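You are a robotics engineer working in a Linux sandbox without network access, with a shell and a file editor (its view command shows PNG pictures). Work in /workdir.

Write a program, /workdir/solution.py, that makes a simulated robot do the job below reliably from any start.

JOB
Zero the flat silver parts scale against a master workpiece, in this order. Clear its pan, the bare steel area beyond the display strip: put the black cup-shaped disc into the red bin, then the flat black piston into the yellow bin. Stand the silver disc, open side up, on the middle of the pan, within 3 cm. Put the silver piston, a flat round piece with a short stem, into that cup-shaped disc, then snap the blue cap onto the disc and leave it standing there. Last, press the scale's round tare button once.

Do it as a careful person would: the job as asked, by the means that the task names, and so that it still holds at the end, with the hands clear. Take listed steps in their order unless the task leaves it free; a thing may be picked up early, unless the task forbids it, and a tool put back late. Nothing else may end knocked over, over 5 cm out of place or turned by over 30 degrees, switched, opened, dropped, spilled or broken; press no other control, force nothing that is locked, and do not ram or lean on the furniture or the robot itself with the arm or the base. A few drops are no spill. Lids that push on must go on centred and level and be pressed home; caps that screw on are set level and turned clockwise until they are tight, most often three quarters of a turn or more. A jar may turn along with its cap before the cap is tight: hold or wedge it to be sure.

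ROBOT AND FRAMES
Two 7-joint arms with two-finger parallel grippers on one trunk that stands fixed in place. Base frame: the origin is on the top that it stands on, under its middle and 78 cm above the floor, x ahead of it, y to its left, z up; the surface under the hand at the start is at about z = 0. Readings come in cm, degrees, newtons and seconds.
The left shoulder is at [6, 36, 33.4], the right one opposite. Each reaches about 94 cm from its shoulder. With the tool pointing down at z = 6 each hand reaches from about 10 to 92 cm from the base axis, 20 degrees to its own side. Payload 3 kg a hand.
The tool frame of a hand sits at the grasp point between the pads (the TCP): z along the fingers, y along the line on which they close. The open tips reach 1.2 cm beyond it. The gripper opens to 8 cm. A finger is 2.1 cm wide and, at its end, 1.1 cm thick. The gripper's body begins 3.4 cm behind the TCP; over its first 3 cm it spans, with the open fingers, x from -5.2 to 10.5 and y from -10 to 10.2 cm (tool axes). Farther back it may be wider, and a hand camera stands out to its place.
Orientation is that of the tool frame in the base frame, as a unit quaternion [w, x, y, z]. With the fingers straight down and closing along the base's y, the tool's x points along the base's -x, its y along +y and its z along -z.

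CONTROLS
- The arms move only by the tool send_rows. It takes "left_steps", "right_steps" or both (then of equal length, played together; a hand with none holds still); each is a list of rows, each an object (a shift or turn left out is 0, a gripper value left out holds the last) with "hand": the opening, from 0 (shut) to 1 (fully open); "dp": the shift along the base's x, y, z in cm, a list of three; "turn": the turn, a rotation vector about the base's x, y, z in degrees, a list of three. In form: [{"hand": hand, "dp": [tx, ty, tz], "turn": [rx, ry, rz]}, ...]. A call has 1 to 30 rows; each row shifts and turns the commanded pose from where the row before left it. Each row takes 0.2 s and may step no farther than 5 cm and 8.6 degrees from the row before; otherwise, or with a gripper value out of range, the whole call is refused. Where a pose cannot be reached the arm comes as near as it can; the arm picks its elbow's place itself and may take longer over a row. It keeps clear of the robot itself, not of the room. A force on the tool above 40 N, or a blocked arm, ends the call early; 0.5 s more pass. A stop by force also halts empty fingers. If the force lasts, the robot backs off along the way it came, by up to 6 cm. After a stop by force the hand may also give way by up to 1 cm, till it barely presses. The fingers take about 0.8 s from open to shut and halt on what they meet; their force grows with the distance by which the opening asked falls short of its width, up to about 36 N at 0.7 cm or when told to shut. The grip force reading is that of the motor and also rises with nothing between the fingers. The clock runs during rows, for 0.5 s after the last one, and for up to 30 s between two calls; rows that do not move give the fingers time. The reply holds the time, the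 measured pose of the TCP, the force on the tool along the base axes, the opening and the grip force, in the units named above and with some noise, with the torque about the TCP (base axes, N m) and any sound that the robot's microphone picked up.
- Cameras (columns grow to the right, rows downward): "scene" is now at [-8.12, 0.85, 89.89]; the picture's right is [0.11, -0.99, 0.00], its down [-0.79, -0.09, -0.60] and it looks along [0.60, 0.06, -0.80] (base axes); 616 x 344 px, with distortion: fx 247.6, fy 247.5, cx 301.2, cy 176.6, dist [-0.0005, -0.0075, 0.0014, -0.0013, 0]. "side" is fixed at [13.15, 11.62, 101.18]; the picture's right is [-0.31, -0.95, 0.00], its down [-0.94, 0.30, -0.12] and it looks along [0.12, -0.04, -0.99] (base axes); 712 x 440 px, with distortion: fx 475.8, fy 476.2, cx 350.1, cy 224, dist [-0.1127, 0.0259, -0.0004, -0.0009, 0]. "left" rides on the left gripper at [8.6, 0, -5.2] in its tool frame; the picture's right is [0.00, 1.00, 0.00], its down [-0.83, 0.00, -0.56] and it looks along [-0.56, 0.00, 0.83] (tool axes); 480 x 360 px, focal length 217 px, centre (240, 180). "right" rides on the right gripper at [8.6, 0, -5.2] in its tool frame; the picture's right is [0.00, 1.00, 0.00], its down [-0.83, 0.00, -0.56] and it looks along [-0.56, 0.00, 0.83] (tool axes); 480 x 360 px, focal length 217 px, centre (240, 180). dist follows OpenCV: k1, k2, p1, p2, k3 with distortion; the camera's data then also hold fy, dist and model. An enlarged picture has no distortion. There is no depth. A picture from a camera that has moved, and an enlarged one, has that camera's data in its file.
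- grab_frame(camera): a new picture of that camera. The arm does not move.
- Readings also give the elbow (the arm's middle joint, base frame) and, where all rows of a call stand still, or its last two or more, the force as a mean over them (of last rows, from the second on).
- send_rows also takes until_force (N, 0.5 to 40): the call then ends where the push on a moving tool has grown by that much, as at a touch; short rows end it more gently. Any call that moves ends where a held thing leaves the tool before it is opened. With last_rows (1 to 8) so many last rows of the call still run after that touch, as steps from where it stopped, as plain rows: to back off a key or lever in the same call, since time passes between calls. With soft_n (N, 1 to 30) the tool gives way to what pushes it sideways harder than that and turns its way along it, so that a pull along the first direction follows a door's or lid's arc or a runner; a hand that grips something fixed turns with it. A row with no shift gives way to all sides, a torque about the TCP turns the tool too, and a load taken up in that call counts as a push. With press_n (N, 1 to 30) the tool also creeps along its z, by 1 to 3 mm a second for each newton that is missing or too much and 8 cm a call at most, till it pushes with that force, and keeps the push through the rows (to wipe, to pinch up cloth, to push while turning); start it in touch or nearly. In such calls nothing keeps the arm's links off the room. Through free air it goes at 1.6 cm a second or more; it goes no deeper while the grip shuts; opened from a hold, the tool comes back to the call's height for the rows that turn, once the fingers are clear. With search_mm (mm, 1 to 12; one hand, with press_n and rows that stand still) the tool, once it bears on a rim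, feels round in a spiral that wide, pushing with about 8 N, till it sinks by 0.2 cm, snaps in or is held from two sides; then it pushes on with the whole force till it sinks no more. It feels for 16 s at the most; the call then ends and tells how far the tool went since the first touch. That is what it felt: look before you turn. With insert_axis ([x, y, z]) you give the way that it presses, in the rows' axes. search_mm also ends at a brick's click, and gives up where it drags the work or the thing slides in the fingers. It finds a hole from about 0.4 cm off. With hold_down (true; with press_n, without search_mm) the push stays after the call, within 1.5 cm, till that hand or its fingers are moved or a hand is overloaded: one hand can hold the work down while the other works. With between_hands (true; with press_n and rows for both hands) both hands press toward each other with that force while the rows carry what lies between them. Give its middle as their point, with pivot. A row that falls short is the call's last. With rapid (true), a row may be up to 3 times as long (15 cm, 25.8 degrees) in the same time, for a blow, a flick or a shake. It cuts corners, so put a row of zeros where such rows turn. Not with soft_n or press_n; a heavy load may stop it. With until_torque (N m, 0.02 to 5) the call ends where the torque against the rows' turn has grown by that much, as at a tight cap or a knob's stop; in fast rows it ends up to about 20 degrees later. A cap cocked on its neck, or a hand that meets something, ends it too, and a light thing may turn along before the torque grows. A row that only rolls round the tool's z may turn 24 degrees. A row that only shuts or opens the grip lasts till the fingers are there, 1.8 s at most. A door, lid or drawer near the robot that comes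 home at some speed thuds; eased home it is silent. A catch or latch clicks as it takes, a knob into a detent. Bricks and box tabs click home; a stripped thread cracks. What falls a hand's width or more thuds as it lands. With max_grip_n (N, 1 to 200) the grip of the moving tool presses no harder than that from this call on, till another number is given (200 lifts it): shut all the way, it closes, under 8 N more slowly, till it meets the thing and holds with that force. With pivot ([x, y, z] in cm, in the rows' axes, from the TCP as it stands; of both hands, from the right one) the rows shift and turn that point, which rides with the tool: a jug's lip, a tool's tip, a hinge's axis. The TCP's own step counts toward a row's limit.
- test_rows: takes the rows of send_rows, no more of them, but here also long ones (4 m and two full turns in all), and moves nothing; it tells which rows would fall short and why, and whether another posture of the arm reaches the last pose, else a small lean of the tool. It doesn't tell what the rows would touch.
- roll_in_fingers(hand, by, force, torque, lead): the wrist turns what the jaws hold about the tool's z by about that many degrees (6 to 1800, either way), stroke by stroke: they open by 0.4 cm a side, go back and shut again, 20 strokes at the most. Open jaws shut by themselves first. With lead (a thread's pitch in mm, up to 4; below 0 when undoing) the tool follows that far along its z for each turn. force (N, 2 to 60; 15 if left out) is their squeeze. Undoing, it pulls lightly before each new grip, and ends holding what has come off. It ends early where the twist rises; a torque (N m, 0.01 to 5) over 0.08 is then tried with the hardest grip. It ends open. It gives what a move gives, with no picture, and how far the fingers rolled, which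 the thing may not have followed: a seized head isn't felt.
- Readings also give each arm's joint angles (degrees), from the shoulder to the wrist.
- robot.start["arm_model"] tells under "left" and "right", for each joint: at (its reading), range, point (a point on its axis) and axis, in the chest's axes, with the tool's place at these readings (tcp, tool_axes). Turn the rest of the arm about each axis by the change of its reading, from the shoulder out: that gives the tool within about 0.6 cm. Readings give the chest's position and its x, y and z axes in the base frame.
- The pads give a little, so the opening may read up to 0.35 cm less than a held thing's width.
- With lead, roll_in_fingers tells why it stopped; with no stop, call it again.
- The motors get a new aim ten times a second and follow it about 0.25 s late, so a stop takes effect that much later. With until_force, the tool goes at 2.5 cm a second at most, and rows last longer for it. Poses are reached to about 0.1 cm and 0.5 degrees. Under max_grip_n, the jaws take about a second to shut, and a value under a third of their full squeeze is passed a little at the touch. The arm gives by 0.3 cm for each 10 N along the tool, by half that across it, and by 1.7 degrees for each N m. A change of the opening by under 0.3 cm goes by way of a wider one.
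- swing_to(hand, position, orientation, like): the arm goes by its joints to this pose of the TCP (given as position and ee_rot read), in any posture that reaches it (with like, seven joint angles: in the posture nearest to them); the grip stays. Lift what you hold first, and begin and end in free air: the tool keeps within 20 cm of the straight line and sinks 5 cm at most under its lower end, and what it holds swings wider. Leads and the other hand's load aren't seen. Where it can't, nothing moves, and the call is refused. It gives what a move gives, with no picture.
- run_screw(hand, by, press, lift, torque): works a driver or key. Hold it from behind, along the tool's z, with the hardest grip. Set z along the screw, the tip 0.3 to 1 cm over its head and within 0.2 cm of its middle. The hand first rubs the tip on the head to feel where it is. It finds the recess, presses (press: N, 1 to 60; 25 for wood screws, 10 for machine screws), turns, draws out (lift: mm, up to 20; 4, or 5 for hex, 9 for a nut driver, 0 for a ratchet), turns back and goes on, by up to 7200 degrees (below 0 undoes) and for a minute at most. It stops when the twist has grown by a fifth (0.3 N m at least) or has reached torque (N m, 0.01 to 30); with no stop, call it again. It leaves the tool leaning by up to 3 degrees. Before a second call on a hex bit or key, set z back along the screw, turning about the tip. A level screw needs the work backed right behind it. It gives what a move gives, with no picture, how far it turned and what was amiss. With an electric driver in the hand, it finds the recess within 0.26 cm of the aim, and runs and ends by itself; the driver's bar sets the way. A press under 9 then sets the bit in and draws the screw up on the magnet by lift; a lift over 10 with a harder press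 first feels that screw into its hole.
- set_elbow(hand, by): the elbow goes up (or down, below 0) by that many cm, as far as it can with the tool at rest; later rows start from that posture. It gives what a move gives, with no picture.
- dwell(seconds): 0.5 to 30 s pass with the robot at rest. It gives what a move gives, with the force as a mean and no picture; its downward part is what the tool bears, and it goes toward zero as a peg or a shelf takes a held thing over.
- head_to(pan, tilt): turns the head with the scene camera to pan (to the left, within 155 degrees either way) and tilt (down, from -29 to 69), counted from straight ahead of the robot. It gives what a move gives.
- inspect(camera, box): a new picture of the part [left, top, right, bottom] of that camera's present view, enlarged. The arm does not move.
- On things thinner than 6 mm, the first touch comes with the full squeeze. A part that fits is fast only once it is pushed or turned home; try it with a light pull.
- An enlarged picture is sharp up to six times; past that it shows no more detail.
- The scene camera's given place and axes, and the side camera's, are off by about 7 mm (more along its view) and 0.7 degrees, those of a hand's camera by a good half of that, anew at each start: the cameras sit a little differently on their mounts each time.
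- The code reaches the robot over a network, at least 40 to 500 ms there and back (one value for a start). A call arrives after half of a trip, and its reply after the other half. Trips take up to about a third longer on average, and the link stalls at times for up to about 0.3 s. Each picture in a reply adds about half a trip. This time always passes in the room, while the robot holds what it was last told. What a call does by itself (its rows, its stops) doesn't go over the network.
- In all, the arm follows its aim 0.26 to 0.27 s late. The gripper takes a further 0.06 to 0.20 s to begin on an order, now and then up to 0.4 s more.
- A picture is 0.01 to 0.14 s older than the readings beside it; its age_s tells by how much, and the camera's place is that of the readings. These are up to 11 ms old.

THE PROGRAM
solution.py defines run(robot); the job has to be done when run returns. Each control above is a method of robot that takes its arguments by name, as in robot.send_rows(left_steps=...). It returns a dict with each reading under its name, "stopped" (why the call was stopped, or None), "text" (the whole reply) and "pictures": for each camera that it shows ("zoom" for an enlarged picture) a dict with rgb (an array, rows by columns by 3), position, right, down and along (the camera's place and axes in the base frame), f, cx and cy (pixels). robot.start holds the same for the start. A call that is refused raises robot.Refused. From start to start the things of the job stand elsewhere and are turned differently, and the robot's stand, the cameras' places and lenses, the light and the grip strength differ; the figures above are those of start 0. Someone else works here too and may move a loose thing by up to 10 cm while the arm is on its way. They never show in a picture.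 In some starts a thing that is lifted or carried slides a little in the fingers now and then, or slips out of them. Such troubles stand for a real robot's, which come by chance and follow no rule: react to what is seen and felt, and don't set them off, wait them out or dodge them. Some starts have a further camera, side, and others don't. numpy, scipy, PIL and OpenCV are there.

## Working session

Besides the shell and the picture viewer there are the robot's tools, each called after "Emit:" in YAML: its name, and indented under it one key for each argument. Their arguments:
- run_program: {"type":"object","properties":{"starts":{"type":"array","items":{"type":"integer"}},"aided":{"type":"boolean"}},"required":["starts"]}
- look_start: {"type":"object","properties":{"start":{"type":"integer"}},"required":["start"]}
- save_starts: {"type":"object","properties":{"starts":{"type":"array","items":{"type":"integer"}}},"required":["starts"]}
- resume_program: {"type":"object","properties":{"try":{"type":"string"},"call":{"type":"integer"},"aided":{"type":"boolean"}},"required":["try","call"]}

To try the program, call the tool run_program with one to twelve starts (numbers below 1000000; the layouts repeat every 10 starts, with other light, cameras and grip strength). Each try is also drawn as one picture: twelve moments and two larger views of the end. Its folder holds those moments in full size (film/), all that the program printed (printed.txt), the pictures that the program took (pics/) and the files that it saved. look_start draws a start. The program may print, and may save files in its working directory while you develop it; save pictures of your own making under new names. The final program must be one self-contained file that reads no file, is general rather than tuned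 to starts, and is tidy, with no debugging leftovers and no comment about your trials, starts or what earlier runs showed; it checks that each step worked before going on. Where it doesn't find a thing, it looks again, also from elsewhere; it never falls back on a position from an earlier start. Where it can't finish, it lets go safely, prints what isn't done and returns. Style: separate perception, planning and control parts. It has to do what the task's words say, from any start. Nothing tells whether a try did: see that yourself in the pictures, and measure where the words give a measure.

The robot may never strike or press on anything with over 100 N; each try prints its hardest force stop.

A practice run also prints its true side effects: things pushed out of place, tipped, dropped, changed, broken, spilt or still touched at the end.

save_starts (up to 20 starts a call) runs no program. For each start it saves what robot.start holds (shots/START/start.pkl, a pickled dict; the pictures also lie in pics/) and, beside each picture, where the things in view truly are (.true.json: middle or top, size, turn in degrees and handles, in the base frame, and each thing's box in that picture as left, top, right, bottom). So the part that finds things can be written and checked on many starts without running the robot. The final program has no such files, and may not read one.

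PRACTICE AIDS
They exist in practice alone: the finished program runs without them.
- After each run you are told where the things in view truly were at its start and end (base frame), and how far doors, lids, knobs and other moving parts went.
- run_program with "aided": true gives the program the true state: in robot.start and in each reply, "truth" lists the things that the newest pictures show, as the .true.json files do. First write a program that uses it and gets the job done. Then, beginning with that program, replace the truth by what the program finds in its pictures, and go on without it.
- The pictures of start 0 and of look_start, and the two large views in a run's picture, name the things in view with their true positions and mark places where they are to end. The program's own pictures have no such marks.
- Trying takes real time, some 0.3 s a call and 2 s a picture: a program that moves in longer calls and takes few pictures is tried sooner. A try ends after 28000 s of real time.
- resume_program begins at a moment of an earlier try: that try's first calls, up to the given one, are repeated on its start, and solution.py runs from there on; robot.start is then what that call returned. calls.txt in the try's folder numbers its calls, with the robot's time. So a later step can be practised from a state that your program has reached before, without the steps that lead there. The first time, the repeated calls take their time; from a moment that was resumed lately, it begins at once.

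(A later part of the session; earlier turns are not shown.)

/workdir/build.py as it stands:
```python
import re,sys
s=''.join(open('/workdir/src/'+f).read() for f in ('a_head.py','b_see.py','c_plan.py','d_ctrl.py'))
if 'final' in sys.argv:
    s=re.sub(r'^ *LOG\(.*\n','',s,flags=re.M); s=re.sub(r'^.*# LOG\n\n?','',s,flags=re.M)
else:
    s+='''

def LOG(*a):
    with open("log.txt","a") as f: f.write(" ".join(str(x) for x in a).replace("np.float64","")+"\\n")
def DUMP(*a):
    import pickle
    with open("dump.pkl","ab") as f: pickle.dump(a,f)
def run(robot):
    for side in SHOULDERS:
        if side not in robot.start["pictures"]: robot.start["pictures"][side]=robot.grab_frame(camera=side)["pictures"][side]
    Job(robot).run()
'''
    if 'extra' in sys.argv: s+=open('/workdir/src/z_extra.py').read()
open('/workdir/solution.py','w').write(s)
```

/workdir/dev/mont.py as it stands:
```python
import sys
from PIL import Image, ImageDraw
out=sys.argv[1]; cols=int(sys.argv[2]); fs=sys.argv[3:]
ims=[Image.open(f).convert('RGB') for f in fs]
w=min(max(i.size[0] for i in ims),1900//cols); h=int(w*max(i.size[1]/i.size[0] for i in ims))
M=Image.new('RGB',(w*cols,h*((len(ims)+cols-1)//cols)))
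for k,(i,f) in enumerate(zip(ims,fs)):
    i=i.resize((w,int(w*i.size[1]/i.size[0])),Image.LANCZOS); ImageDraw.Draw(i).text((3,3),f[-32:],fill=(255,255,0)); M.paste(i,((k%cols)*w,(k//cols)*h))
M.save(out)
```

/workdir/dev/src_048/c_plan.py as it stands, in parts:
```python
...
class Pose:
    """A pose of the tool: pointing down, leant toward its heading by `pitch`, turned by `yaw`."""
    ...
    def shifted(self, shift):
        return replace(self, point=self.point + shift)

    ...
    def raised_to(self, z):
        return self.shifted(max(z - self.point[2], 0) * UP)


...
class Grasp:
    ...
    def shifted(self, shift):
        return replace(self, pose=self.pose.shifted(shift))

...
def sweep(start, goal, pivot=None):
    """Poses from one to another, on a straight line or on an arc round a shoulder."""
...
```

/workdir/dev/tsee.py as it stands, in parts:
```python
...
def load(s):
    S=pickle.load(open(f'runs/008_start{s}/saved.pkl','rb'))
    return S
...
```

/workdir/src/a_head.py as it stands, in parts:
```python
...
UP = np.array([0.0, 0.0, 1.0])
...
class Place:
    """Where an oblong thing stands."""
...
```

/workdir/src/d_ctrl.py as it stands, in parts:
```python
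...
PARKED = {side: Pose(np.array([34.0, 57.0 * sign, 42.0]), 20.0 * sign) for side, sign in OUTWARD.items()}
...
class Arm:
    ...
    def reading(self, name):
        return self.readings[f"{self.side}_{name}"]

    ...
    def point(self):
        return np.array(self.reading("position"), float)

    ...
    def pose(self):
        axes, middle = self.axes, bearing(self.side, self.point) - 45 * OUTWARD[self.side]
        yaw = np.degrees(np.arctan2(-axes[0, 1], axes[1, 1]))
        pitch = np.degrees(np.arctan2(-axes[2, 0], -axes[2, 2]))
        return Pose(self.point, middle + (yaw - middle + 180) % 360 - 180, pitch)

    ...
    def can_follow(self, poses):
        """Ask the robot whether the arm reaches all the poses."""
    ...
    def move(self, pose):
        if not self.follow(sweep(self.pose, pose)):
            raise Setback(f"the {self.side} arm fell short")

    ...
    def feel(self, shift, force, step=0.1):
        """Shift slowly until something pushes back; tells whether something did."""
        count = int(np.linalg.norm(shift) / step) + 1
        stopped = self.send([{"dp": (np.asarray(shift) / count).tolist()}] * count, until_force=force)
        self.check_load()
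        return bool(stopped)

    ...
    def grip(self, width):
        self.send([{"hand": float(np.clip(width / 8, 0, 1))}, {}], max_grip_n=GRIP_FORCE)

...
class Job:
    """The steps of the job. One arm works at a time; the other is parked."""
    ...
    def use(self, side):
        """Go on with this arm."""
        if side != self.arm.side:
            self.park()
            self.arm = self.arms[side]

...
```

```bash
cd /workdir; sed -n 215,297p src/c_plan.py
```

```text
def is_in_station(world, place):
    """Whether a place lies inside the conveyor's leg or one of its fittings."""
    return world.pallet and any(np.all(np.diff([lower, world.pallet.local(place + UP), upper], axis=0) > 0)
                                for lower, upper in STATION)


def is_open_ground(world, place):
    """Whether nothing known stands on or over a place, nor is it on the scale's display strip."""
    on_strip = world.scale.covers(place, SCALE_HALF) and world.scale.local(place)[0] < DISPLAY[0] + 2
    crowded = any(flat_distance(place, foot) < SHAPES[name].radius + 0.9 for name, foot in world.parts.items())
    return not on_strip and not crowded and Obstacles(world).distances(place + np.outer([5.6, 9, 13], UP)).min() > 0


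def plan_release(side, world, load, spots, yaw, tilt):
    """The pose in which the hand lets go of its load on one of the (cost, foot) spots,
    with about this yaw, and with the load tilted by no more than `tilt`."""
    options = [(cost + 0.01 * abs(heading - yaw) + 0.15 * abs(lean),
                load.pose_for(foot, heading, load.upright_pitch + lean))
               for cost, foot in spots for heading in headings(side, foot) for lean in np.arange(-tilt, tilt + 1, 10)]
    obstacles = Obstacles(world, [load.name, *world.parts_at(spots[0][1])])
    return best_stance(side, obstacles, tool_points(side, load.width + 1.0), options)


@dataclass(frozen=True)
class Grasp:
    """Which hand takes a part, in which pose, how far opened, with what margin, and how it will hold it."""
    side: str
    pose: Pose
    opening: float
    margin: float
    load: Load

    def shifted(self, shift):
        return replace(self, pose=self.pose.shifted(shift))

    def is_free(self, world, foot):
        obstacles = Obstacles(world, world.parts_at(foot), self.margin)
        return obstacles.gaps(self.pose, tool_points(self.side, self.opening)).min() > -0.3 * self.margin - 0.02


def plan_grasp(world, name, spots, tilt, side_costs):
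    """The grasp with which a part is best taken to one of the spots, or None. Where it is cramped,
    the fingers open less, the hand leans more and the margins shrink."""
    shape, foot = SHAPES[name], world.parts[name]
    for spare, more_lean, margin in ((1.8, 0, MARGIN), (0.9, 10, MARGIN), (0.8, 10, TIGHT_MARGIN)):
        obstacles, opening = Obstacles(world, world.parts_at(foot), margin), shape.grip_width + spare
        pitches = sorted(np.arange(-shape.usual_lean - more_lean, shape.usual_lean + more_lean + 1, 5), key=abs)
        least, best = np.inf, None
        for side, pitch in itertools.product(sorted(side_costs, key=side_costs.get), pitches):
            cost, load = side_costs[side] + 0.12 * abs(pitch), planned_load(name, pitch)
            if cost < least:
                options = [(cost, load.pose_for(foot, yaw, pitch)) for yaw in headings(side, foot)]
                cost, pose = best_stance(side, obstacles, tool_points(side, opening), options)
            if cost < least:
                cost += plan_release(side, world, load, spots, pose.yaw, tilt)[0]
            if cost < least:
                least, best = cost, Grasp(side, pose, opening, margin, load)
        if best:
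            return best
    return None


def plan_pickup(world, name, side_costs):
    """The grasp across the waist of a tipped part, or None. The hand leans so that it can turn the part well back."""
    shape, place, axis = SHAPES[name], world.parts[name], world.tipped[name]
    waist, opening = place + shape.waist_height(axis) * UP, 2 * shape.radius + 1.0
    obstacles, plans = Obstacles(world, [name], TIGHT_MARGIN), []
    for side, side_cost in side_costs.items():
        along = np.degrees(np.arctan2(axis[1], axis[0])) + np.arange(-360, 361, 180)
        yaws, options = along if abs(axis[2]) < 0.99 else headings(side, place), []
        for yaw, pitch in itertools.product(yaws, range(*LOW_PITCHES, 5)):
            pose = Pose(waist, yaw, pitch)
            turn = tipped_load(name, axis, pose, waist).upright_pitch - pitch
            options += [(side_cost + 0.1 * abs(pitch) - 0.3 * abs(turn) + 2 * abs(aside) + 2 * back,
                         pose.shifted(pose.axes @ [aside, 0, -back]))
                        for aside in (0, -0.5, 0.5) for back in (0, 0.4, 0.8)]
        plans.append((*best_stance(side, obstacles, tool_points(side, opening), options), side))
    _, pose, side = min(plans, key=lambda plan: plan[0])
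    return pose and Grasp(side, pose, opening, TIGHT_MARGIN, tipped_load(name, axis, pose, waist))
```

```bash
cd /workdir; awk '/plan silver piston.*42.289/{f=1} /gripped silver piston/{if(f){print; exit}} f' runs/053_start107/log.txt | grep -E "^(J|plan|SETBACK|TEXT|gripped)" | cut -c1-170; grep -h "met something" runs/0[2-5]*/printed.txt | sort | uniq -c; grep -l "met something on its way to" runs/0[2-5]*/printed.txt
```

```text
plan silver piston ('right', Pose(point=array([42.28950862, 18.23516659,  1.97      ]), yaw=(30.0), pitch=(0.0)), 2.6)
J right [33, 23, 14, 100, 6, 68, 44] [47.3, 9.8, 24.0]
J right [43, 38, 14, 103, -13, 41, 34] [42.5, 18.2, 9.2]
J right [45, 44, 12, 102, -15, 36, 35] [42.2, 18.1, 3.3]
J right [44, 45, 12, 101, -14, 35, 35] [42.3, 18.3, 2.6]
J right [44, 38, 14, 103, -13, 41, 34] [42.2, 18.3, 9.0]
SETBACK the hand met something on its way to the silver piston [42.21 18.29  9.02] 243.6
J right [33, 10, 17, 141, -6, 30, 25] [36.5, 1.3, 13.2]
plan silver piston ('right', Pose(point=array([42.30062376, 18.23037068,  1.97      ]), yaw=(10.0), pitch=(0.0)), 2.6)
J right [33, 10, 17, 141, -6, 30, 25] [36.5, 1.3, 13.2]
J right [46, 37, 11, 103, -10, 40, 52] [42.5, 18.1, 8.9]
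J right [47, 44, 10, 101, -11, 36, 53] [42.2, 18.3, 3.5]
J right [47, 45, 10, 101, -11, 35, 54] [42.2, 18.3, 2.6]
J right [47, 37, 10, 103, -10, 40, 53] [42.1, 18.3, 9.0]
SETBACK the hand met something on its way to the silver piston [42.11 18.29  8.98] 266.3
J right [37, 9, 13, 141, -4, 30, 44] [36.6, 1.3, 13.5]
plan silver piston ('right', Pose(point=array([42.27794179, 18.23198859,  2.05694717]), yaw=(80.0), pitch=(5.0)), 2.6)
J right [37, 9, 13, 141, -4, 30, 44] [36.6, 1.3, 13.5]
J right [34, 37, 22, 108, -20, 34, -12] [42.2, 17.5, 8.7]
J right [37, 44, 19, 105, -22, 30, -11] [42.2, 18.1, 3.5]
J right [38, 46, 19, 103, -23, 29, -11] [42.4, 18.5, 2.1]
J right [38, 46, 19, 103, -23, 29, -10] [42.4, 18.5, 2.1]
gripped silver piston 0.64 [0.08 0.22 0.  ]
      5 Setback: the blue cap met something on its way down.
      6 Setback: the fingers met something above the blue cap.
      2 Setback: the hand met something on its way to the silver piston.
      6 Setback: the silver disc met something on its way down.
      1 While withdrawing: the blue cap met something on its way down.
      1 While withdrawing: the silver disc met something on its way down.
runs/053_start107/printed.txt
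```

```bash
cd /workdir; python - <<'E'
import glob,json,numpy as np
for f in sorted(glob.glob('runs/053_start107/pics/*.json')):
    if 'true' in f: continue
    j=json.load(open(f)); p=np.array(j.get('position',[0,0,0]))
    if np.hypot(p[0]-42.3,p[1]-18.2)<10.5 and p[2]<16: print(f[-22:],p.round(1))
E
```

```text
07/pics/067_right.json [37.8 19.1 14.4]
07/pics/139_right.json [37.4  9.4 13.4]
107/pics/140_zoom.json [37.4  9.4 13.4]
107/pics/142_zoom.json [38.  10.   7.7]
07/pics/152_right.json [37.6  9.8 13.4]
107/pics/153_zoom.json [37.6  9.8 13.4]
07/pics/166_right.json [35.  13.9 14.3]
107/pics/167_zoom.json [35.  13.9 14.3]
107/pics/170_zoom.json [34.6 13.8  8.4]
07/pics/181_right.json [33.9 16.7 14. ]
107/pics/182_zoom.json [33.9 16.7 14. ]
107/pics/184_zoom.json [33.7 16.9  8.6]
07/pics/196_right.json [40.7  8.7 13.1]
107/pics/197_zoom.json [40.7  8.7 13.1]
107/pics/199_zoom.json [40.7  9.2  7.9]
```

```bash
cd /workdir; python dev/mont.py dev/m.png 2 runs/053_start107/pics/166_right.png runs/053_start107/pics/170_zoom.png runs/053_start107/pics/181_right.png runs/053_start107/pics/196_right.png
```

```text
(no output)
```

View /workdir/dev/m.png

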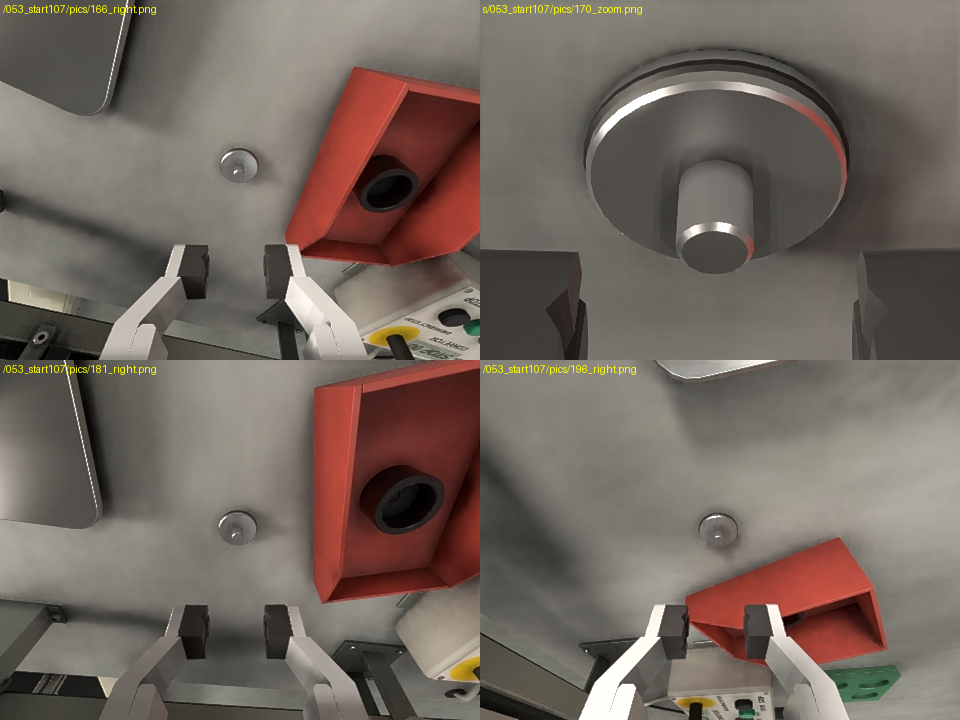

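```bash
cd /workdir; cp src/z_extra.py dev/z_extra_entry.py; cat > src/z_extra.py <<'E'

def run(robot):
    job = Job(robot); arm = job.arm
    for side in ("right", "left"):
        job.arm = job.arms[side]; job.arm.move(job.arm.pose.raised_to(32))
    job.use("right")
    red = Place(38.3, 28.0, 21.0)
    arm.move(Pose(np.array([42, 15, 30.]), 20, 0)); arm.move(Pose(np.array([42, 18, 10.]), 20, 0))
    for opening, across, yaw in [(2.6, 5.6, 10), (2.6, 5.6, 21), (2.6, 4.6, 21), (2.6, 5.1, 21), (2.6, 6.1, 21), (2.6, 6.6, 21), (2.6, 7.6, 21), (2.6, 9.0, 21), (0.1, 3.0, 21), (0.1, 3.5, 21), (0.1, 4.3, 21), (0.1, 5.6, 21), (5.8, 6.5, 21), (5.8, 7.2, 21), (5.8, 8, 21)]:
        arm.grip(opening)
        p = red.point((0.22, -5 - across), 7.0)
        arm.move(Pose(p, yaw, 0))
        hit = arm.feel(-5.6 * UP, 4, step=0.2)
        z = arm.point[2]
        r = robot.dwell(seconds=1.0)
        F, M = np.array(r["right_wrist_force"]), np.array(r["right_moment"])
        print(opening, across, yaw, hit, round(z, 2), "F", (F @ arm.axes).round(1), "M", (M @ arm.axes).round(2))
        arm.move(Pose(p, yaw, 0))
E
python build.py extra
```

```text
(no output)
```

Emit:
run_program:
  starts: [7]
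  aided: true

```text
start 7: the program ran to its end; ended at 195 s after 82 calls; force stops 0; side effects: none; picture: runs/054_start7/film.png
truly, at the start (base frame, cm): disc middle [40.8, 1.3, 2.9], turned -11.0 degrees; rejects bin middle [38.3, 28.0, 2.5], turned 21.0 degrees; piston middle [37.0, 6.8, 2.6], turned -168.0 degrees; pistons bin middle [47.9, -24.4, 2.5], turned 166.0 degrees; disc middle [34.9, 14.4, 1.3], turned 76.0 degrees; parts scale pan top [36.7, 1.1, 1.8], turned -90.0 degrees; piston middle [47.3, 9.6, 0.8], turned 2.0 degrees; parts scale tare button middle [28.7, -4.1, 1.9], slid to -0.0 (shut 0.0, open 0.2); emergency stop middle [49.0, 39.9, 8.1], slid to 0.0 (shut 0.0, open 0.8); conveyor stop button middle [43.2, 39.9, 6.0], slid to -0.0 (shut 0.0, open 0.4); conveyor start button middle [43.2, 43.8, 6.0], slid to -0.0 (shut 0.0, open 0.4); belt speed dial middle [44.1, 48.5, 6.4], turned to 0.0 degrees (shut -45.0, open 45.0); disc middle [56.4, 11.1, 16.1], turned 0.0 degrees; main switch middle [49.6, 55.3, 6.4], turned to 90.0 degrees (shut 0.0, open 90.0); destination switch middle [44.3, 55.3, 6.4], turned to -45.0 degrees (shut -45.0, open 45.0); pallet plate middle [59.5, 4.8, 13.0], turned 0.0 degrees
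truly, at the end (base frame, cm): disc middle [40.8, 1.3, 2.9], turned -11.0 degrees; rejects bin middle [38.3, 28.1, 2.5], turned 20.0 degrees; piston middle [37.0, 6.8, 2.6], turned -168.0 degrees; pistons bin middle [47.9, -24.4, 2.5], turned 166.0 degrees; disc middle [34.9, 14.4, 1.3], turned 76.0 degrees; parts scale pan top [36.7, 1.1, 1.8], turned -90.0 degrees; piston middle [47.3, 9.6, 0.8], turned 2.0 degrees; parts scale tare button middle [28.7, -4.1, 1.9], slid to -0.0 (shut 0.0, open 0.2); disc middle [56.4, 11.1, 16.1], turned 0.0 degrees; parts scale middle [34.9, 1.1, 0.9], turned -90.0 degrees; pallet plate middle [59.5, 4.8, 13.0], turned 0.0 degrees; conveyor stop button middle [43.2, 39.9, 6.0], slid to -0.0 (shut 0.0, open 0.4); emergency stop middle [49.0, 39.9, 8.1], slid to 0.0 (shut 0.0, open 0.8); cap middle [45.4, -11.0, 0.4], turned 0.0 degrees; conveyor start button middle [43.2, 43.8, 6.0], slid to -0.0 (shut 0.0, open 0.4); pallet gate middle [47.1, 65.0, 13.5], slid to 0.0 (shut 0.0, open 2.4)
truly, parts that move: parts scale tare button slides from 0 (shut) to 2 (open) mm: -0 at the start, -0 to -0 on the way, -0 at the end; emergency stop slides from 0 (shut) to 8 (open) mm: 0 at the start, 0 to 0 on the way, 0 at the end; conveyor stop button slides from 0 (shut) to 4 (open) mm: -0 at the start, -0 to -0 on the way, -0 at the end; conveyor start button slides from 0 (shut) to 4 (open) mm: -0 at the start, -0 to -0 on the way, -0 at the end; belt speed dial turns from -45 (shut) to 45 (open) degrees: 0 at the start, 0 to 0 on the way, 0 at the end; main switch turns from 0 (shut) to 90 (open) degrees: 90 at the start, 90 to 90 on the way, 90 at the end; destination switch turns from -45 (shut) to 45 (open) degrees: -45 at the start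, -45 to -45 on the way, -45 at the end; pallet gate slides from 0 (shut) to 24 (open) mm: 0 at the start, 0 to 0 on the way, 0 at the end
2.6 5.6 10 True 2.59 F [-0.2  0.7 -1.7] M [-0.1   0.04  0.03]
2.6 5.6 21 True 2.64 F [-0.   0.1 -1.5] M [-0.07 -0.02  0.01]
2.6 4.6 21 True 2.58 F [-0.5 -0.4 -1.7] M [-0.07 -0.03  0.03]
2.6 5.1 21 True 2.63 F [-0.2 -0.4 -1.3] M [-0.06 -0.01 -0.02]
2.6 6.1 21 True 2.55 F [ 0.7 -0.8 -2.1] M [-0.08 -0.01  0.03]
2.6 6.6 21 True 2.5 F [ 0.6 -1.2 -1.8] M [-0.1  -0.01 -0.04]
2.6 7.6 21 True 2.23 F [-0.3  0.3 -1.1] M [-0.08 -0.02  0.02]
2.6 9.0 21 False 1.55 F [ 1.  -0.8 -2.9] M [-0.3  -0.01 -0.11]
0.1 3.0 21 True 2.18 F [ 0.5  0.7 -0.7] M [-0.02  0.02  0.  ]
0.1 3.5 21 True 2.35 F [-0.7 -0.4 -0.8] M [-0.05 -0.02  0.02]
0.1 4.3 21 True 2.54 F [ 0.8  0.4 -1.8] M [-0.05  0.    0.03]
0.1 5.6 21 True 2.59 F [ 0.4 -0.9 -0.8] M [-0.09 -0.    0.02]
5.8 6.5 21 True 2.54 F [-0.3 -0.  -1. ] M [-0.09 -0.05 -0.01]
5.8 7.2 21 True 2.43 F [-0.8  0.3 -2.2] M [-0.17 -0.    0.04]
5.8 8 21 True 2.05 F [ 0.2 -0.1 -1.1] M [-0.06 -0.    0.01]
```

```bash
cd /workdir; cat runs/049_*/log.txt runs/052_*/log.txt | grep -A4 "^bin pose" | grep "^set down" | python -c "
import sys,re
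import numpy as np
rows=[]
for l in sys.stdin:
    a=re.findall(r'\[([^\]]*)\]',l); d=[float(x) for x in a[0].split()]; p=[float(x) for x in a[1].replace(',',' ').split()]
    rows.append((round(p[2],1),round(p[2]+d[2],2)))
print(sorted(rows))"; sed -n 356,430p src/c_plan.py
```

```text
[(2.1, 2.12), (2.1, 2.52), (2.2, 2.21), (2.2, 2.21), (2.2, 2.23), (2.2, 2.39), (2.2, 2.46), (2.2, 2.63), (2.3, 2.27), (2.3, 2.27), (2.3, 2.28), (2.3, 2.28), (2.3, 2.28), (2.3, 2.3), (2.3, 2.31), (2.3, 2.31), (2.3, 2.39), (2.3, 2.39), (2.3, 2.39), (2.3, 2.41), (2.3, 2.44), (2.3, 2.49), (2.3, 2.55), (2.3, 2.57), (2.3, 2.61), (2.4, 2.75), (2.4, 2.8), (3.3, 3.13), (3.3, 3.14), (3.4, 2.99), (3.4, 3.13), (3.5, 2.99), (3.5, 3.14), (3.5, 3.15), (3.5, 3.28), (4.1, 3.71), (4.3, 3.86), (4.3, 3.96), (4.3, 4.12), (4.4, 3.93), (4.4, 4.16), (4.5, 4.16), (4.5, 4.25), (4.6, 4.35)]
                Pose(np.add(vantage, (dx, dy, 0.0)), yaw, pitch))
               for dx, dy, yaw, pitch in itertools.product((0, 6, 12), (0, -8, 8), (0, -30, 30), (-15, -25, 0))]
    return best_stance(side, Obstacles(world), tool_points(side, 8), options, approach=(0,))[1]


def plan_camera_check(side, world, opening, tried):
    """The part that stands most freely within the arm's reach, best one not yet tried,
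    and poses that see it from several sides."""
    obstacles = Obstacles(world)

    def merit(name):
        foot = world.parts[name]
        covered = any(world.parts[other][2] > foot[2] for other in world.parts_at(foot))
        room = min(obstacles.distances(foot[None] + 14 * UP).min(), foot[0] - 3, 11)
        effort = strain(side, Pose(foot + 9 * UP, bearing(side, foot))) + 3 * tried.count(name)
        unfit = covered or name in world.tipped or world.in_bins(foot)
        return room + 3 * SHAPES[name].radius - 2 * effort - 100 * unfit

    name = max(world.parts, key=merit)
    top = world.parts[name] + SHAPES[name].height * UP
    poses = []
    for turn, distance, aside in CAMERA_CHECK_LOOKS:
        yaw = bearing(side, top) - 20 * OUTWARD[side] + turn
        poses.append(plan_look(side, world, top + turned(yaw) @ [abs(aside), aside, 0], yaw, opening, distance))
    return name, [pose for pose in poses if pose is not None]


def sweep(start, goal, pivot=None):
    """Poses from one to another, on a straight line or on an arc round a shoulder."""
    count = int(max(np.linalg.norm(goal.point - start.point) / 1.2, abs(goal.yaw - start.yaw) / 5,
                    abs(goal.pitch - start.pitch) / 4)) + 1
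    ends = np.array([[*pose.point, pose.yaw, pose.pitch] for pose in (start, goal)])
    if pivot is not None:
        spokes = (ends[:, :2] - pivot[:2]) @ [1, 1j]
        ends[:, 0], ends[:, 1] = np.abs(spokes), np.angle(spokes)
    values = np.linspace(ends[0], ends[1], count + 1)[1:]
    if pivot is not None:
        values[:, :2] = pivot[:2] + values[:, :1] * np.column_stack([np.cos(values[:, 1]), np.sin(values[:, 1])])
    return [Pose(value[:3], value[3], value[4]) for value in values]


def crossings(side, start, goal):
    """Ways from one pose to another: straight, round the shoulder, round either corner, and off to a side."""
    yield sweep(start, goal)
    yield sweep(start, goal, SHOULDERS[side])
    for first, second in ((start, goal), (goal, start)):
        corner = Pose(np.array([first.point[0], second.point[1], max(start.point[2], goal.point[2])]),
                      (start.yaw + goal.yaw) / 2, (start.pitch + goal.pitch) / 2)
        yield sweep(start, corner) + sweep(corner, goal)
    for aside in ((6, 0, 0), (-6, 0, 0), (0, 8, 0), (0, -8, 0), (14, 0, 0)):
        first, second = start.shifted(aside), goal.shifted(aside)
        yield sweep(start, first) + sweep(first, second) + sweep(second, goal)


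def plan_routes(side, world, opening, load, start, goal, lowest):
    """Free ways, the lowest first and none lower than `lowest`: up or back along the tool, across, and in again.
    On the way across, there is room for a load to slide down in the fingers."""
    def free(poses, points, room):
        return all(obstacles.gaps(pose, points).min() > room for pose in poses)

    obstacles, tool = Obstacles(world), tool_points(side, opening, load)
    sagging = np.vstack([tool, load.points() - MOST_SLIDE * load.axis]) if load else tool
    tightest = min(obstacles.gaps(pose, tool).min() for pose in (start, goal))
    lifts = (Pose.backed_to, Pose.raised_to) if max(abs(start.pitch), abs(goal.pitch)) > 2 else (Pose.raised_to,)
    for more, lift in itertools.product((0, 0.7, 1.5, 2.5, 3.5, 5, 7, 10, 13, 16, 20, 25), lifts):
        leave, arrive = lift(start, lowest + more), lift(goal, lowest + more)
        out, into = sweep(start, leave), sweep(arrive, goal)
        if free((leave, arrive), sagging, 0.3) and free(out + into, tool, min(tightest - 0.1, 0.2)):
            for across in crossings(side, leave, arrive):
                if all(strain(side, pose) < np.inf for pose in across[2:]) and free(across, sagging, 0.3):
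                    yield out + across + into
```

```bash
cd /workdir; cat > src/z_extra.py <<'E'

def run(robot):
    job = Job(robot)
    for side in ("right", "left"):
        job.arm = job.arms[side]; job.arm.move(job.arm.pose.raised_to(32))
    L, R = job.arms["left"], job.arms["right"]
    R.move(PARKED["right"])
    L.grip(1); L.move(Pose(np.array([26, 0, 30.]), -60, 0)); L.move(Pose(np.array([23.4, -4.3, 9.]), -70, 0))
    for point, yaw in [((34, -57, 42), -20), ((22, -68, 42), -50), ((8, -72, 42), -80), ((20, -85, 42), -70), ((45, -75, 42), -40), ((34, -57, 60), -20), ((55, -55, 55), -20)]:
        try: R.move(Pose(np.array(point, float), yaw, 0))
        except Setback as e: print(e)
        out = []
        for goal in ((27.3, -36), (23, -33), (27, -42)):
            s = ""
            for y in range(-160, 61, 20):
                g = Pose(np.array([*goal, 9.2]), y, 0)
                s += "." if L.can_follow(sweep(L.pose, g) + sweep(g, g.shifted(-6.9 * UP))) else "X"
            out.append(s)
        print(point, np.round(R.reading("joint angles")).astype(int), out)
E
python build.py extra
```

```text
(no output)
```

Emit:
run_program:
  starts: [8]
  aided: true

```text
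start 8: the program ran to its end; ended at 80 s after 266 calls; force stops 0; side effects: none; picture: runs/055_start8/film.png
truly, at the start (base frame, cm): disc middle [22.1, -13.1, 2.9], turned 97.0 degrees; rejects bin middle [23.7, 18.7, 2.5], turned -157.0 degrees; piston middle [23.3, -4.4, 2.6], turned 0.0 degrees; pistons bin middle [27.2, -35.9, 2.5], turned -140.0 degrees; disc middle [14.9, 6.4, 1.3], turned 97.0 degrees; parts scale pan top [23.3, -7.9, 1.8], turned -90.0 degrees; piston middle [39.8, 0.6, 0.8], turned 28.0 degrees; parts scale tare button middle [15.3, -13.1, 1.9], slid to -0.0 (shut 0.0, open 0.2); disc middle [46.4, 11.1, 16.1], turned 0.0 degrees; pallet plate middle [49.5, 4.8, 13.0], turned 0.0 degrees; cap middle [32.0, -20.0, 0.4], turned 0.0 degrees; emergency stop middle [39.0, 39.9, 8.1], slid to 0.0 (shut 0.0, open 0.8); conveyor stop button middle [33.2, 39.9, 6.0], slid to -0.0 (shut 0.0, open 0.4); conveyor start button middle [33.2, 43.8, 6.0], slid to -0.0 (shut 0.0, open 0.4)
truly, at the end (base frame, cm): disc middle [22.1, -13.1, 2.9], turned 97.0 degrees; rejects bin middle [23.7, 18.7, 2.5], turned -157.0 degrees; piston middle [23.3, -4.4, 2.6], turned 0.0 degrees; pistons bin middle [27.2, -35.9, 2.5], turned -140.0 degrees; disc middle [14.9, 6.4, 1.3], turned 97.0 degrees; parts scale pan top [23.3, -7.9, 1.8], turned -90.0 degrees; piston middle [39.8, 0.6, 0.8], turned 28.0 degrees; parts scale tare button middle [15.3, -13.1, 1.9], slid to -0.0 (shut 0.0, open 0.2); parts scale middle [21.5, -7.9, 0.9], turned -90.0 degrees; cap middle [32.0, -20.0, 0.4], turned 0.0 degrees; pallet plate middle [49.5, 4.8, 13.0], turned 0.0 degrees; disc middle [46.4, 11.1, 16.1], turned 0.0 degrees
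truly, parts that move: parts scale tare button slides from 0 (shut) to 2 (open) mm: -0 at the start, -0 to -0 on the way, -0 at the end; emergency stop slides from 0 (shut) to 8 (open) mm: 0 at the start, 0 to 0 on the way, 0 at the end; conveyor stop button slides from 0 (shut) to 4 (open) mm: -0 at the start, -0 to -0 on the way, -0 at the end; conveyor start button slides from 0 (shut) to 4 (open) mm: -0 at the start, -0 to -0 on the way, -0 at the end
(34, -57, 42) [-19 -40 -14 141  -9  78  -8] ['XXXXXXXXXXXX', 'XXXXXXXXXXXX', 'XXXXXXXXXXXX']
(22, -68, 42) [-34 -40 -23 140 -15  79   1] ['XXXXXXXXXXXX', 'XXXXXXXXXXXX', 'XXXXXXXXXXXX']
(8, -72, 42) [-49 -43 -30 139 -20  80  12] ['XXXXXXXXXXXX', 'XXXXXXXXXXXX', 'XXXXXXXXXXXX']
(20, -85, 42) [-35 -12 -36 116  -7  74   2] ['XXXXXXXXXXXX', 'XXXXXXXXXXXX', 'XXXXXXXXXXXX']
(45, -75, 42) [-22  -2 -23 108  -1  74  -4] ['XXXXXXXXXXXX', 'XXXXXXXXXXXX', 'XXXXXXXXXXXX']
(34, -57, 60) [-17 -33 -12 109  -7 103  -9] ['.XXXXXXXXXXX', 'XXXXXXXXXXXX', 'XXXXXXXXXXXX']
(55, -55, 55) [-12  -4  -8  91   0  93  -1] ['XXXXXXXXXXXX', 'XXXXXXXXXXXX', 'XXXXXXXXXXXX']
```

```bash
cd /workdir; grep "^TEST" runs/055_start8/log.txt | sed -n '4,8p;16,19p;29,31p;150,153p' | sed -E 's/Pose\(point=array//g' | cut -c1-420; echo; for d in runs/0{26,28,32,45,46,49,52,53}_*8; do [ -d $d ] && echo $d $(grep -c "^no way" $d/log.txt) $(grep "^bin pose" $d/log.txt | tail -1 | sed -E 's/Pose\(point=array//g; s/([0-9]\.[0-9])[0-9]+/\1/g'); done
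```

```text
TEST left ([ 27.3, -36. ,   2.3]), yaw=(-100.0), pitch=(0.0)) left hand would fall short: row 25, 26, 27, 28, 29, 30 (row 25: the arm would meet the other arm; short by 1.2 cm and 1.0 degrees; another posture of the arm reaches the last pose)
TEST left ([ 27.3, -36. ,   2.3]), yaw=(-80.0), pitch=(0.0)) left hand would fall short: row 25, 26, 27, 28, 29 (row 25: the arm would meet the other arm; short by 1.2 cm and 0.0 degrees; another posture of the arm reaches the last pose)
TEST left ([ 27.3, -36. ,   2.3]), yaw=(-60.0), pitch=(0.0)) left hand would fall short: row 24 (row 24: the arm would meet the other arm; short by 1.2 cm and 0.0 degrees; another posture of the arm reaches the last pose)
TEST left ([ 27.3, -36. ,   2.3]), yaw=(-40.0), pitch=(0.0)) left hand would fall short: row 24 (row 24: the arm would meet the other arm; short by 1.0 cm and 1.0 degrees; another posture of the arm reaches the last pose)
TEST left ([ 27.3, -36. ,   2.3]), yaw=(-20.0), pitch=(0.0)) left hand would fall short: row 24 (row 24: the arm would meet the other arm; short by 0.9 cm and 1.0 degrees; another posture of the arm reaches the last pose)
TEST left ([ 23. , -33. ,   2.3]), yaw=(-100.0), pitch=(0.0)) left hand would fall short: row 17, 18, 19, 20, 21, 22, 23, 24 (row 17: the arm would meet the other arm; short by 0.4 cm and 0.0 degrees; no clear posture reaches the last pose from here)
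TEST left ([ 23. , -33. ,   2.3]), yaw=(-80.0), pitch=(0.0)) left hand would fall short: row 17, 18, 19, 20, 21, 22, 23, 24 (row 17: the arm would meet the other arm; short by 0.9 cm and 0.0 degrees; no clear posture reaches the last pose from here; it does with the tool turned by [-5.0, 30.0, 0.0] degrees about the base axes)
TEST left ([ 23. , -33. ,   2.3]), yaw=(-60.0), pitch=(0.0)) left hand would fall short: row 17, 18, 19, 20, 21, 22, 23, 24, 26, 27, 28, 29, 30 (row 17: the arm would meet the other arm; short by 1.2 cm and 0.0 degrees; no clear posture reaches the last pose from here)
TEST left ([ 23. , -33. ,   2.3]), yaw=(-40.0), pitch=(0.0)) left hand would fall short: row 16, 17, 18, 19, 20, 21, 22, 23, 24 (row 16: the arm would meet the other arm; short by 0.4 cm and 0.0 degrees; no clear posture reaches the last pose from here; it does with the tool turned by [-23.0, 19.0, 0.0] degrees about the base axes)
TEST left ([ 27. , -42. ,   2.3]), yaw=(-80.0), pitch=(0.0)) left hand would fall short: row 18, 19, 20, 21, 22, 23, 24, 25, 26, 27, 28, 29, 30 (row 18: the arm would meet the robot's body; short by 2.4 cm and 1.0 degrees; no clear posture reaches the last pose from here)
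TEST left ([ 27. , -42. ,   2.3]), yaw=(-60.0), pitch=(0.0)) left hand would fall short: row 18, 19, 20, 21, 22, 23, 24, 25, 26, 27, 28, 29, 30 (row 18: the arm would meet the robot's body; short by 2.4 cm and 1.0 degrees; no clear posture reaches the last pose from here; it does with the tool turned by [-29.0, 8.0, 0.0] degrees about the base axes)
TEST left ([ 27. , -42. ,   2.3]), yaw=(-40.0), pitch=(0.0)) left hand would fall short: row 21, 22, 23, 24, 25 (row 21: the arm would meet the other arm; short by 2.4 cm and 2.0 degrees; no clear posture reaches the last pose from here; it does with the tool turned by [-30.0, -3.0, 0.0] degrees about the base axes)
TEST left ([ 27.3, -36. ,   2.3]), yaw=(-60.0), pitch=(0.0)) left hand would fall short: row 23, 24, 25 (row 23: the arm would meet the other arm; short by 1.1 cm and 0.0 degrees; another posture of the arm reaches the last pose)
TEST left ([ 27.3, -36. ,   2.3]), yaw=(-40.0), pitch=(0.0)) left hand would fall short: row 23, 24, 25 (row 23: the arm would meet the other arm; short by 1.0 cm and 1.0 degrees; another posture of the arm reaches the last pose)
TEST left ([ 27.3, -36. ,   2.3]), yaw=(-20.0), pitch=(0.0)) left hand would fall short: row 23, 24, 25 (row 23: the arm would meet the other arm; short by 1.2 cm and 2.0 degrees; another posture of the arm reaches the last pose)
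TEST left ([ 27.3, -36. ,   2.3]), yaw=(0.0), pitch=(0.0)) left hand would fall short: row 23, 24, 25 (row 23: the arm would meet the other arm; short by 1.2 cm and 3.0 degrees; another posture of the arm reaches the last pose)

runs/026_start58 1 bin pose ([ 29.2, -33.9, 2.3]), yaw=(-70.0), pitch=(-0.0)) left
runs/032_start68 1 bin pose ([ 29.1, -34.0, 2.2]), yaw=(-80.0), pitch=(0.0)) left
runs/045_start78 2 bin pose ([ 28.8, -34.2 , 2.3]), yaw=(-80.0), pitch=(0.0)) left
runs/046_start88 5 bin pose ([ 28.5, -34.7, 3.1]), yaw=(-30.0), pitch=(9.7)) left
runs/046_start98 1 bin pose ([ 29.0, -34.5, 2.1]), yaw=(-90.0), pitch=(0.2)) left
runs/049_start108 2 bin pose ([ 29.0, -33.8, 2.2]), yaw=(-80.0), pitch=(-0.3)) left
runs/052_start118 3 bin pose ([ 28.6, -34.6, 2.2]), yaw=(-100.0), pitch=(0.1)) left
runs/053_start88 7 bin pose ([ 28.9 , -34.8, 3.3 ]), yaw=(-30.0), pitch=(10.1)) left
```

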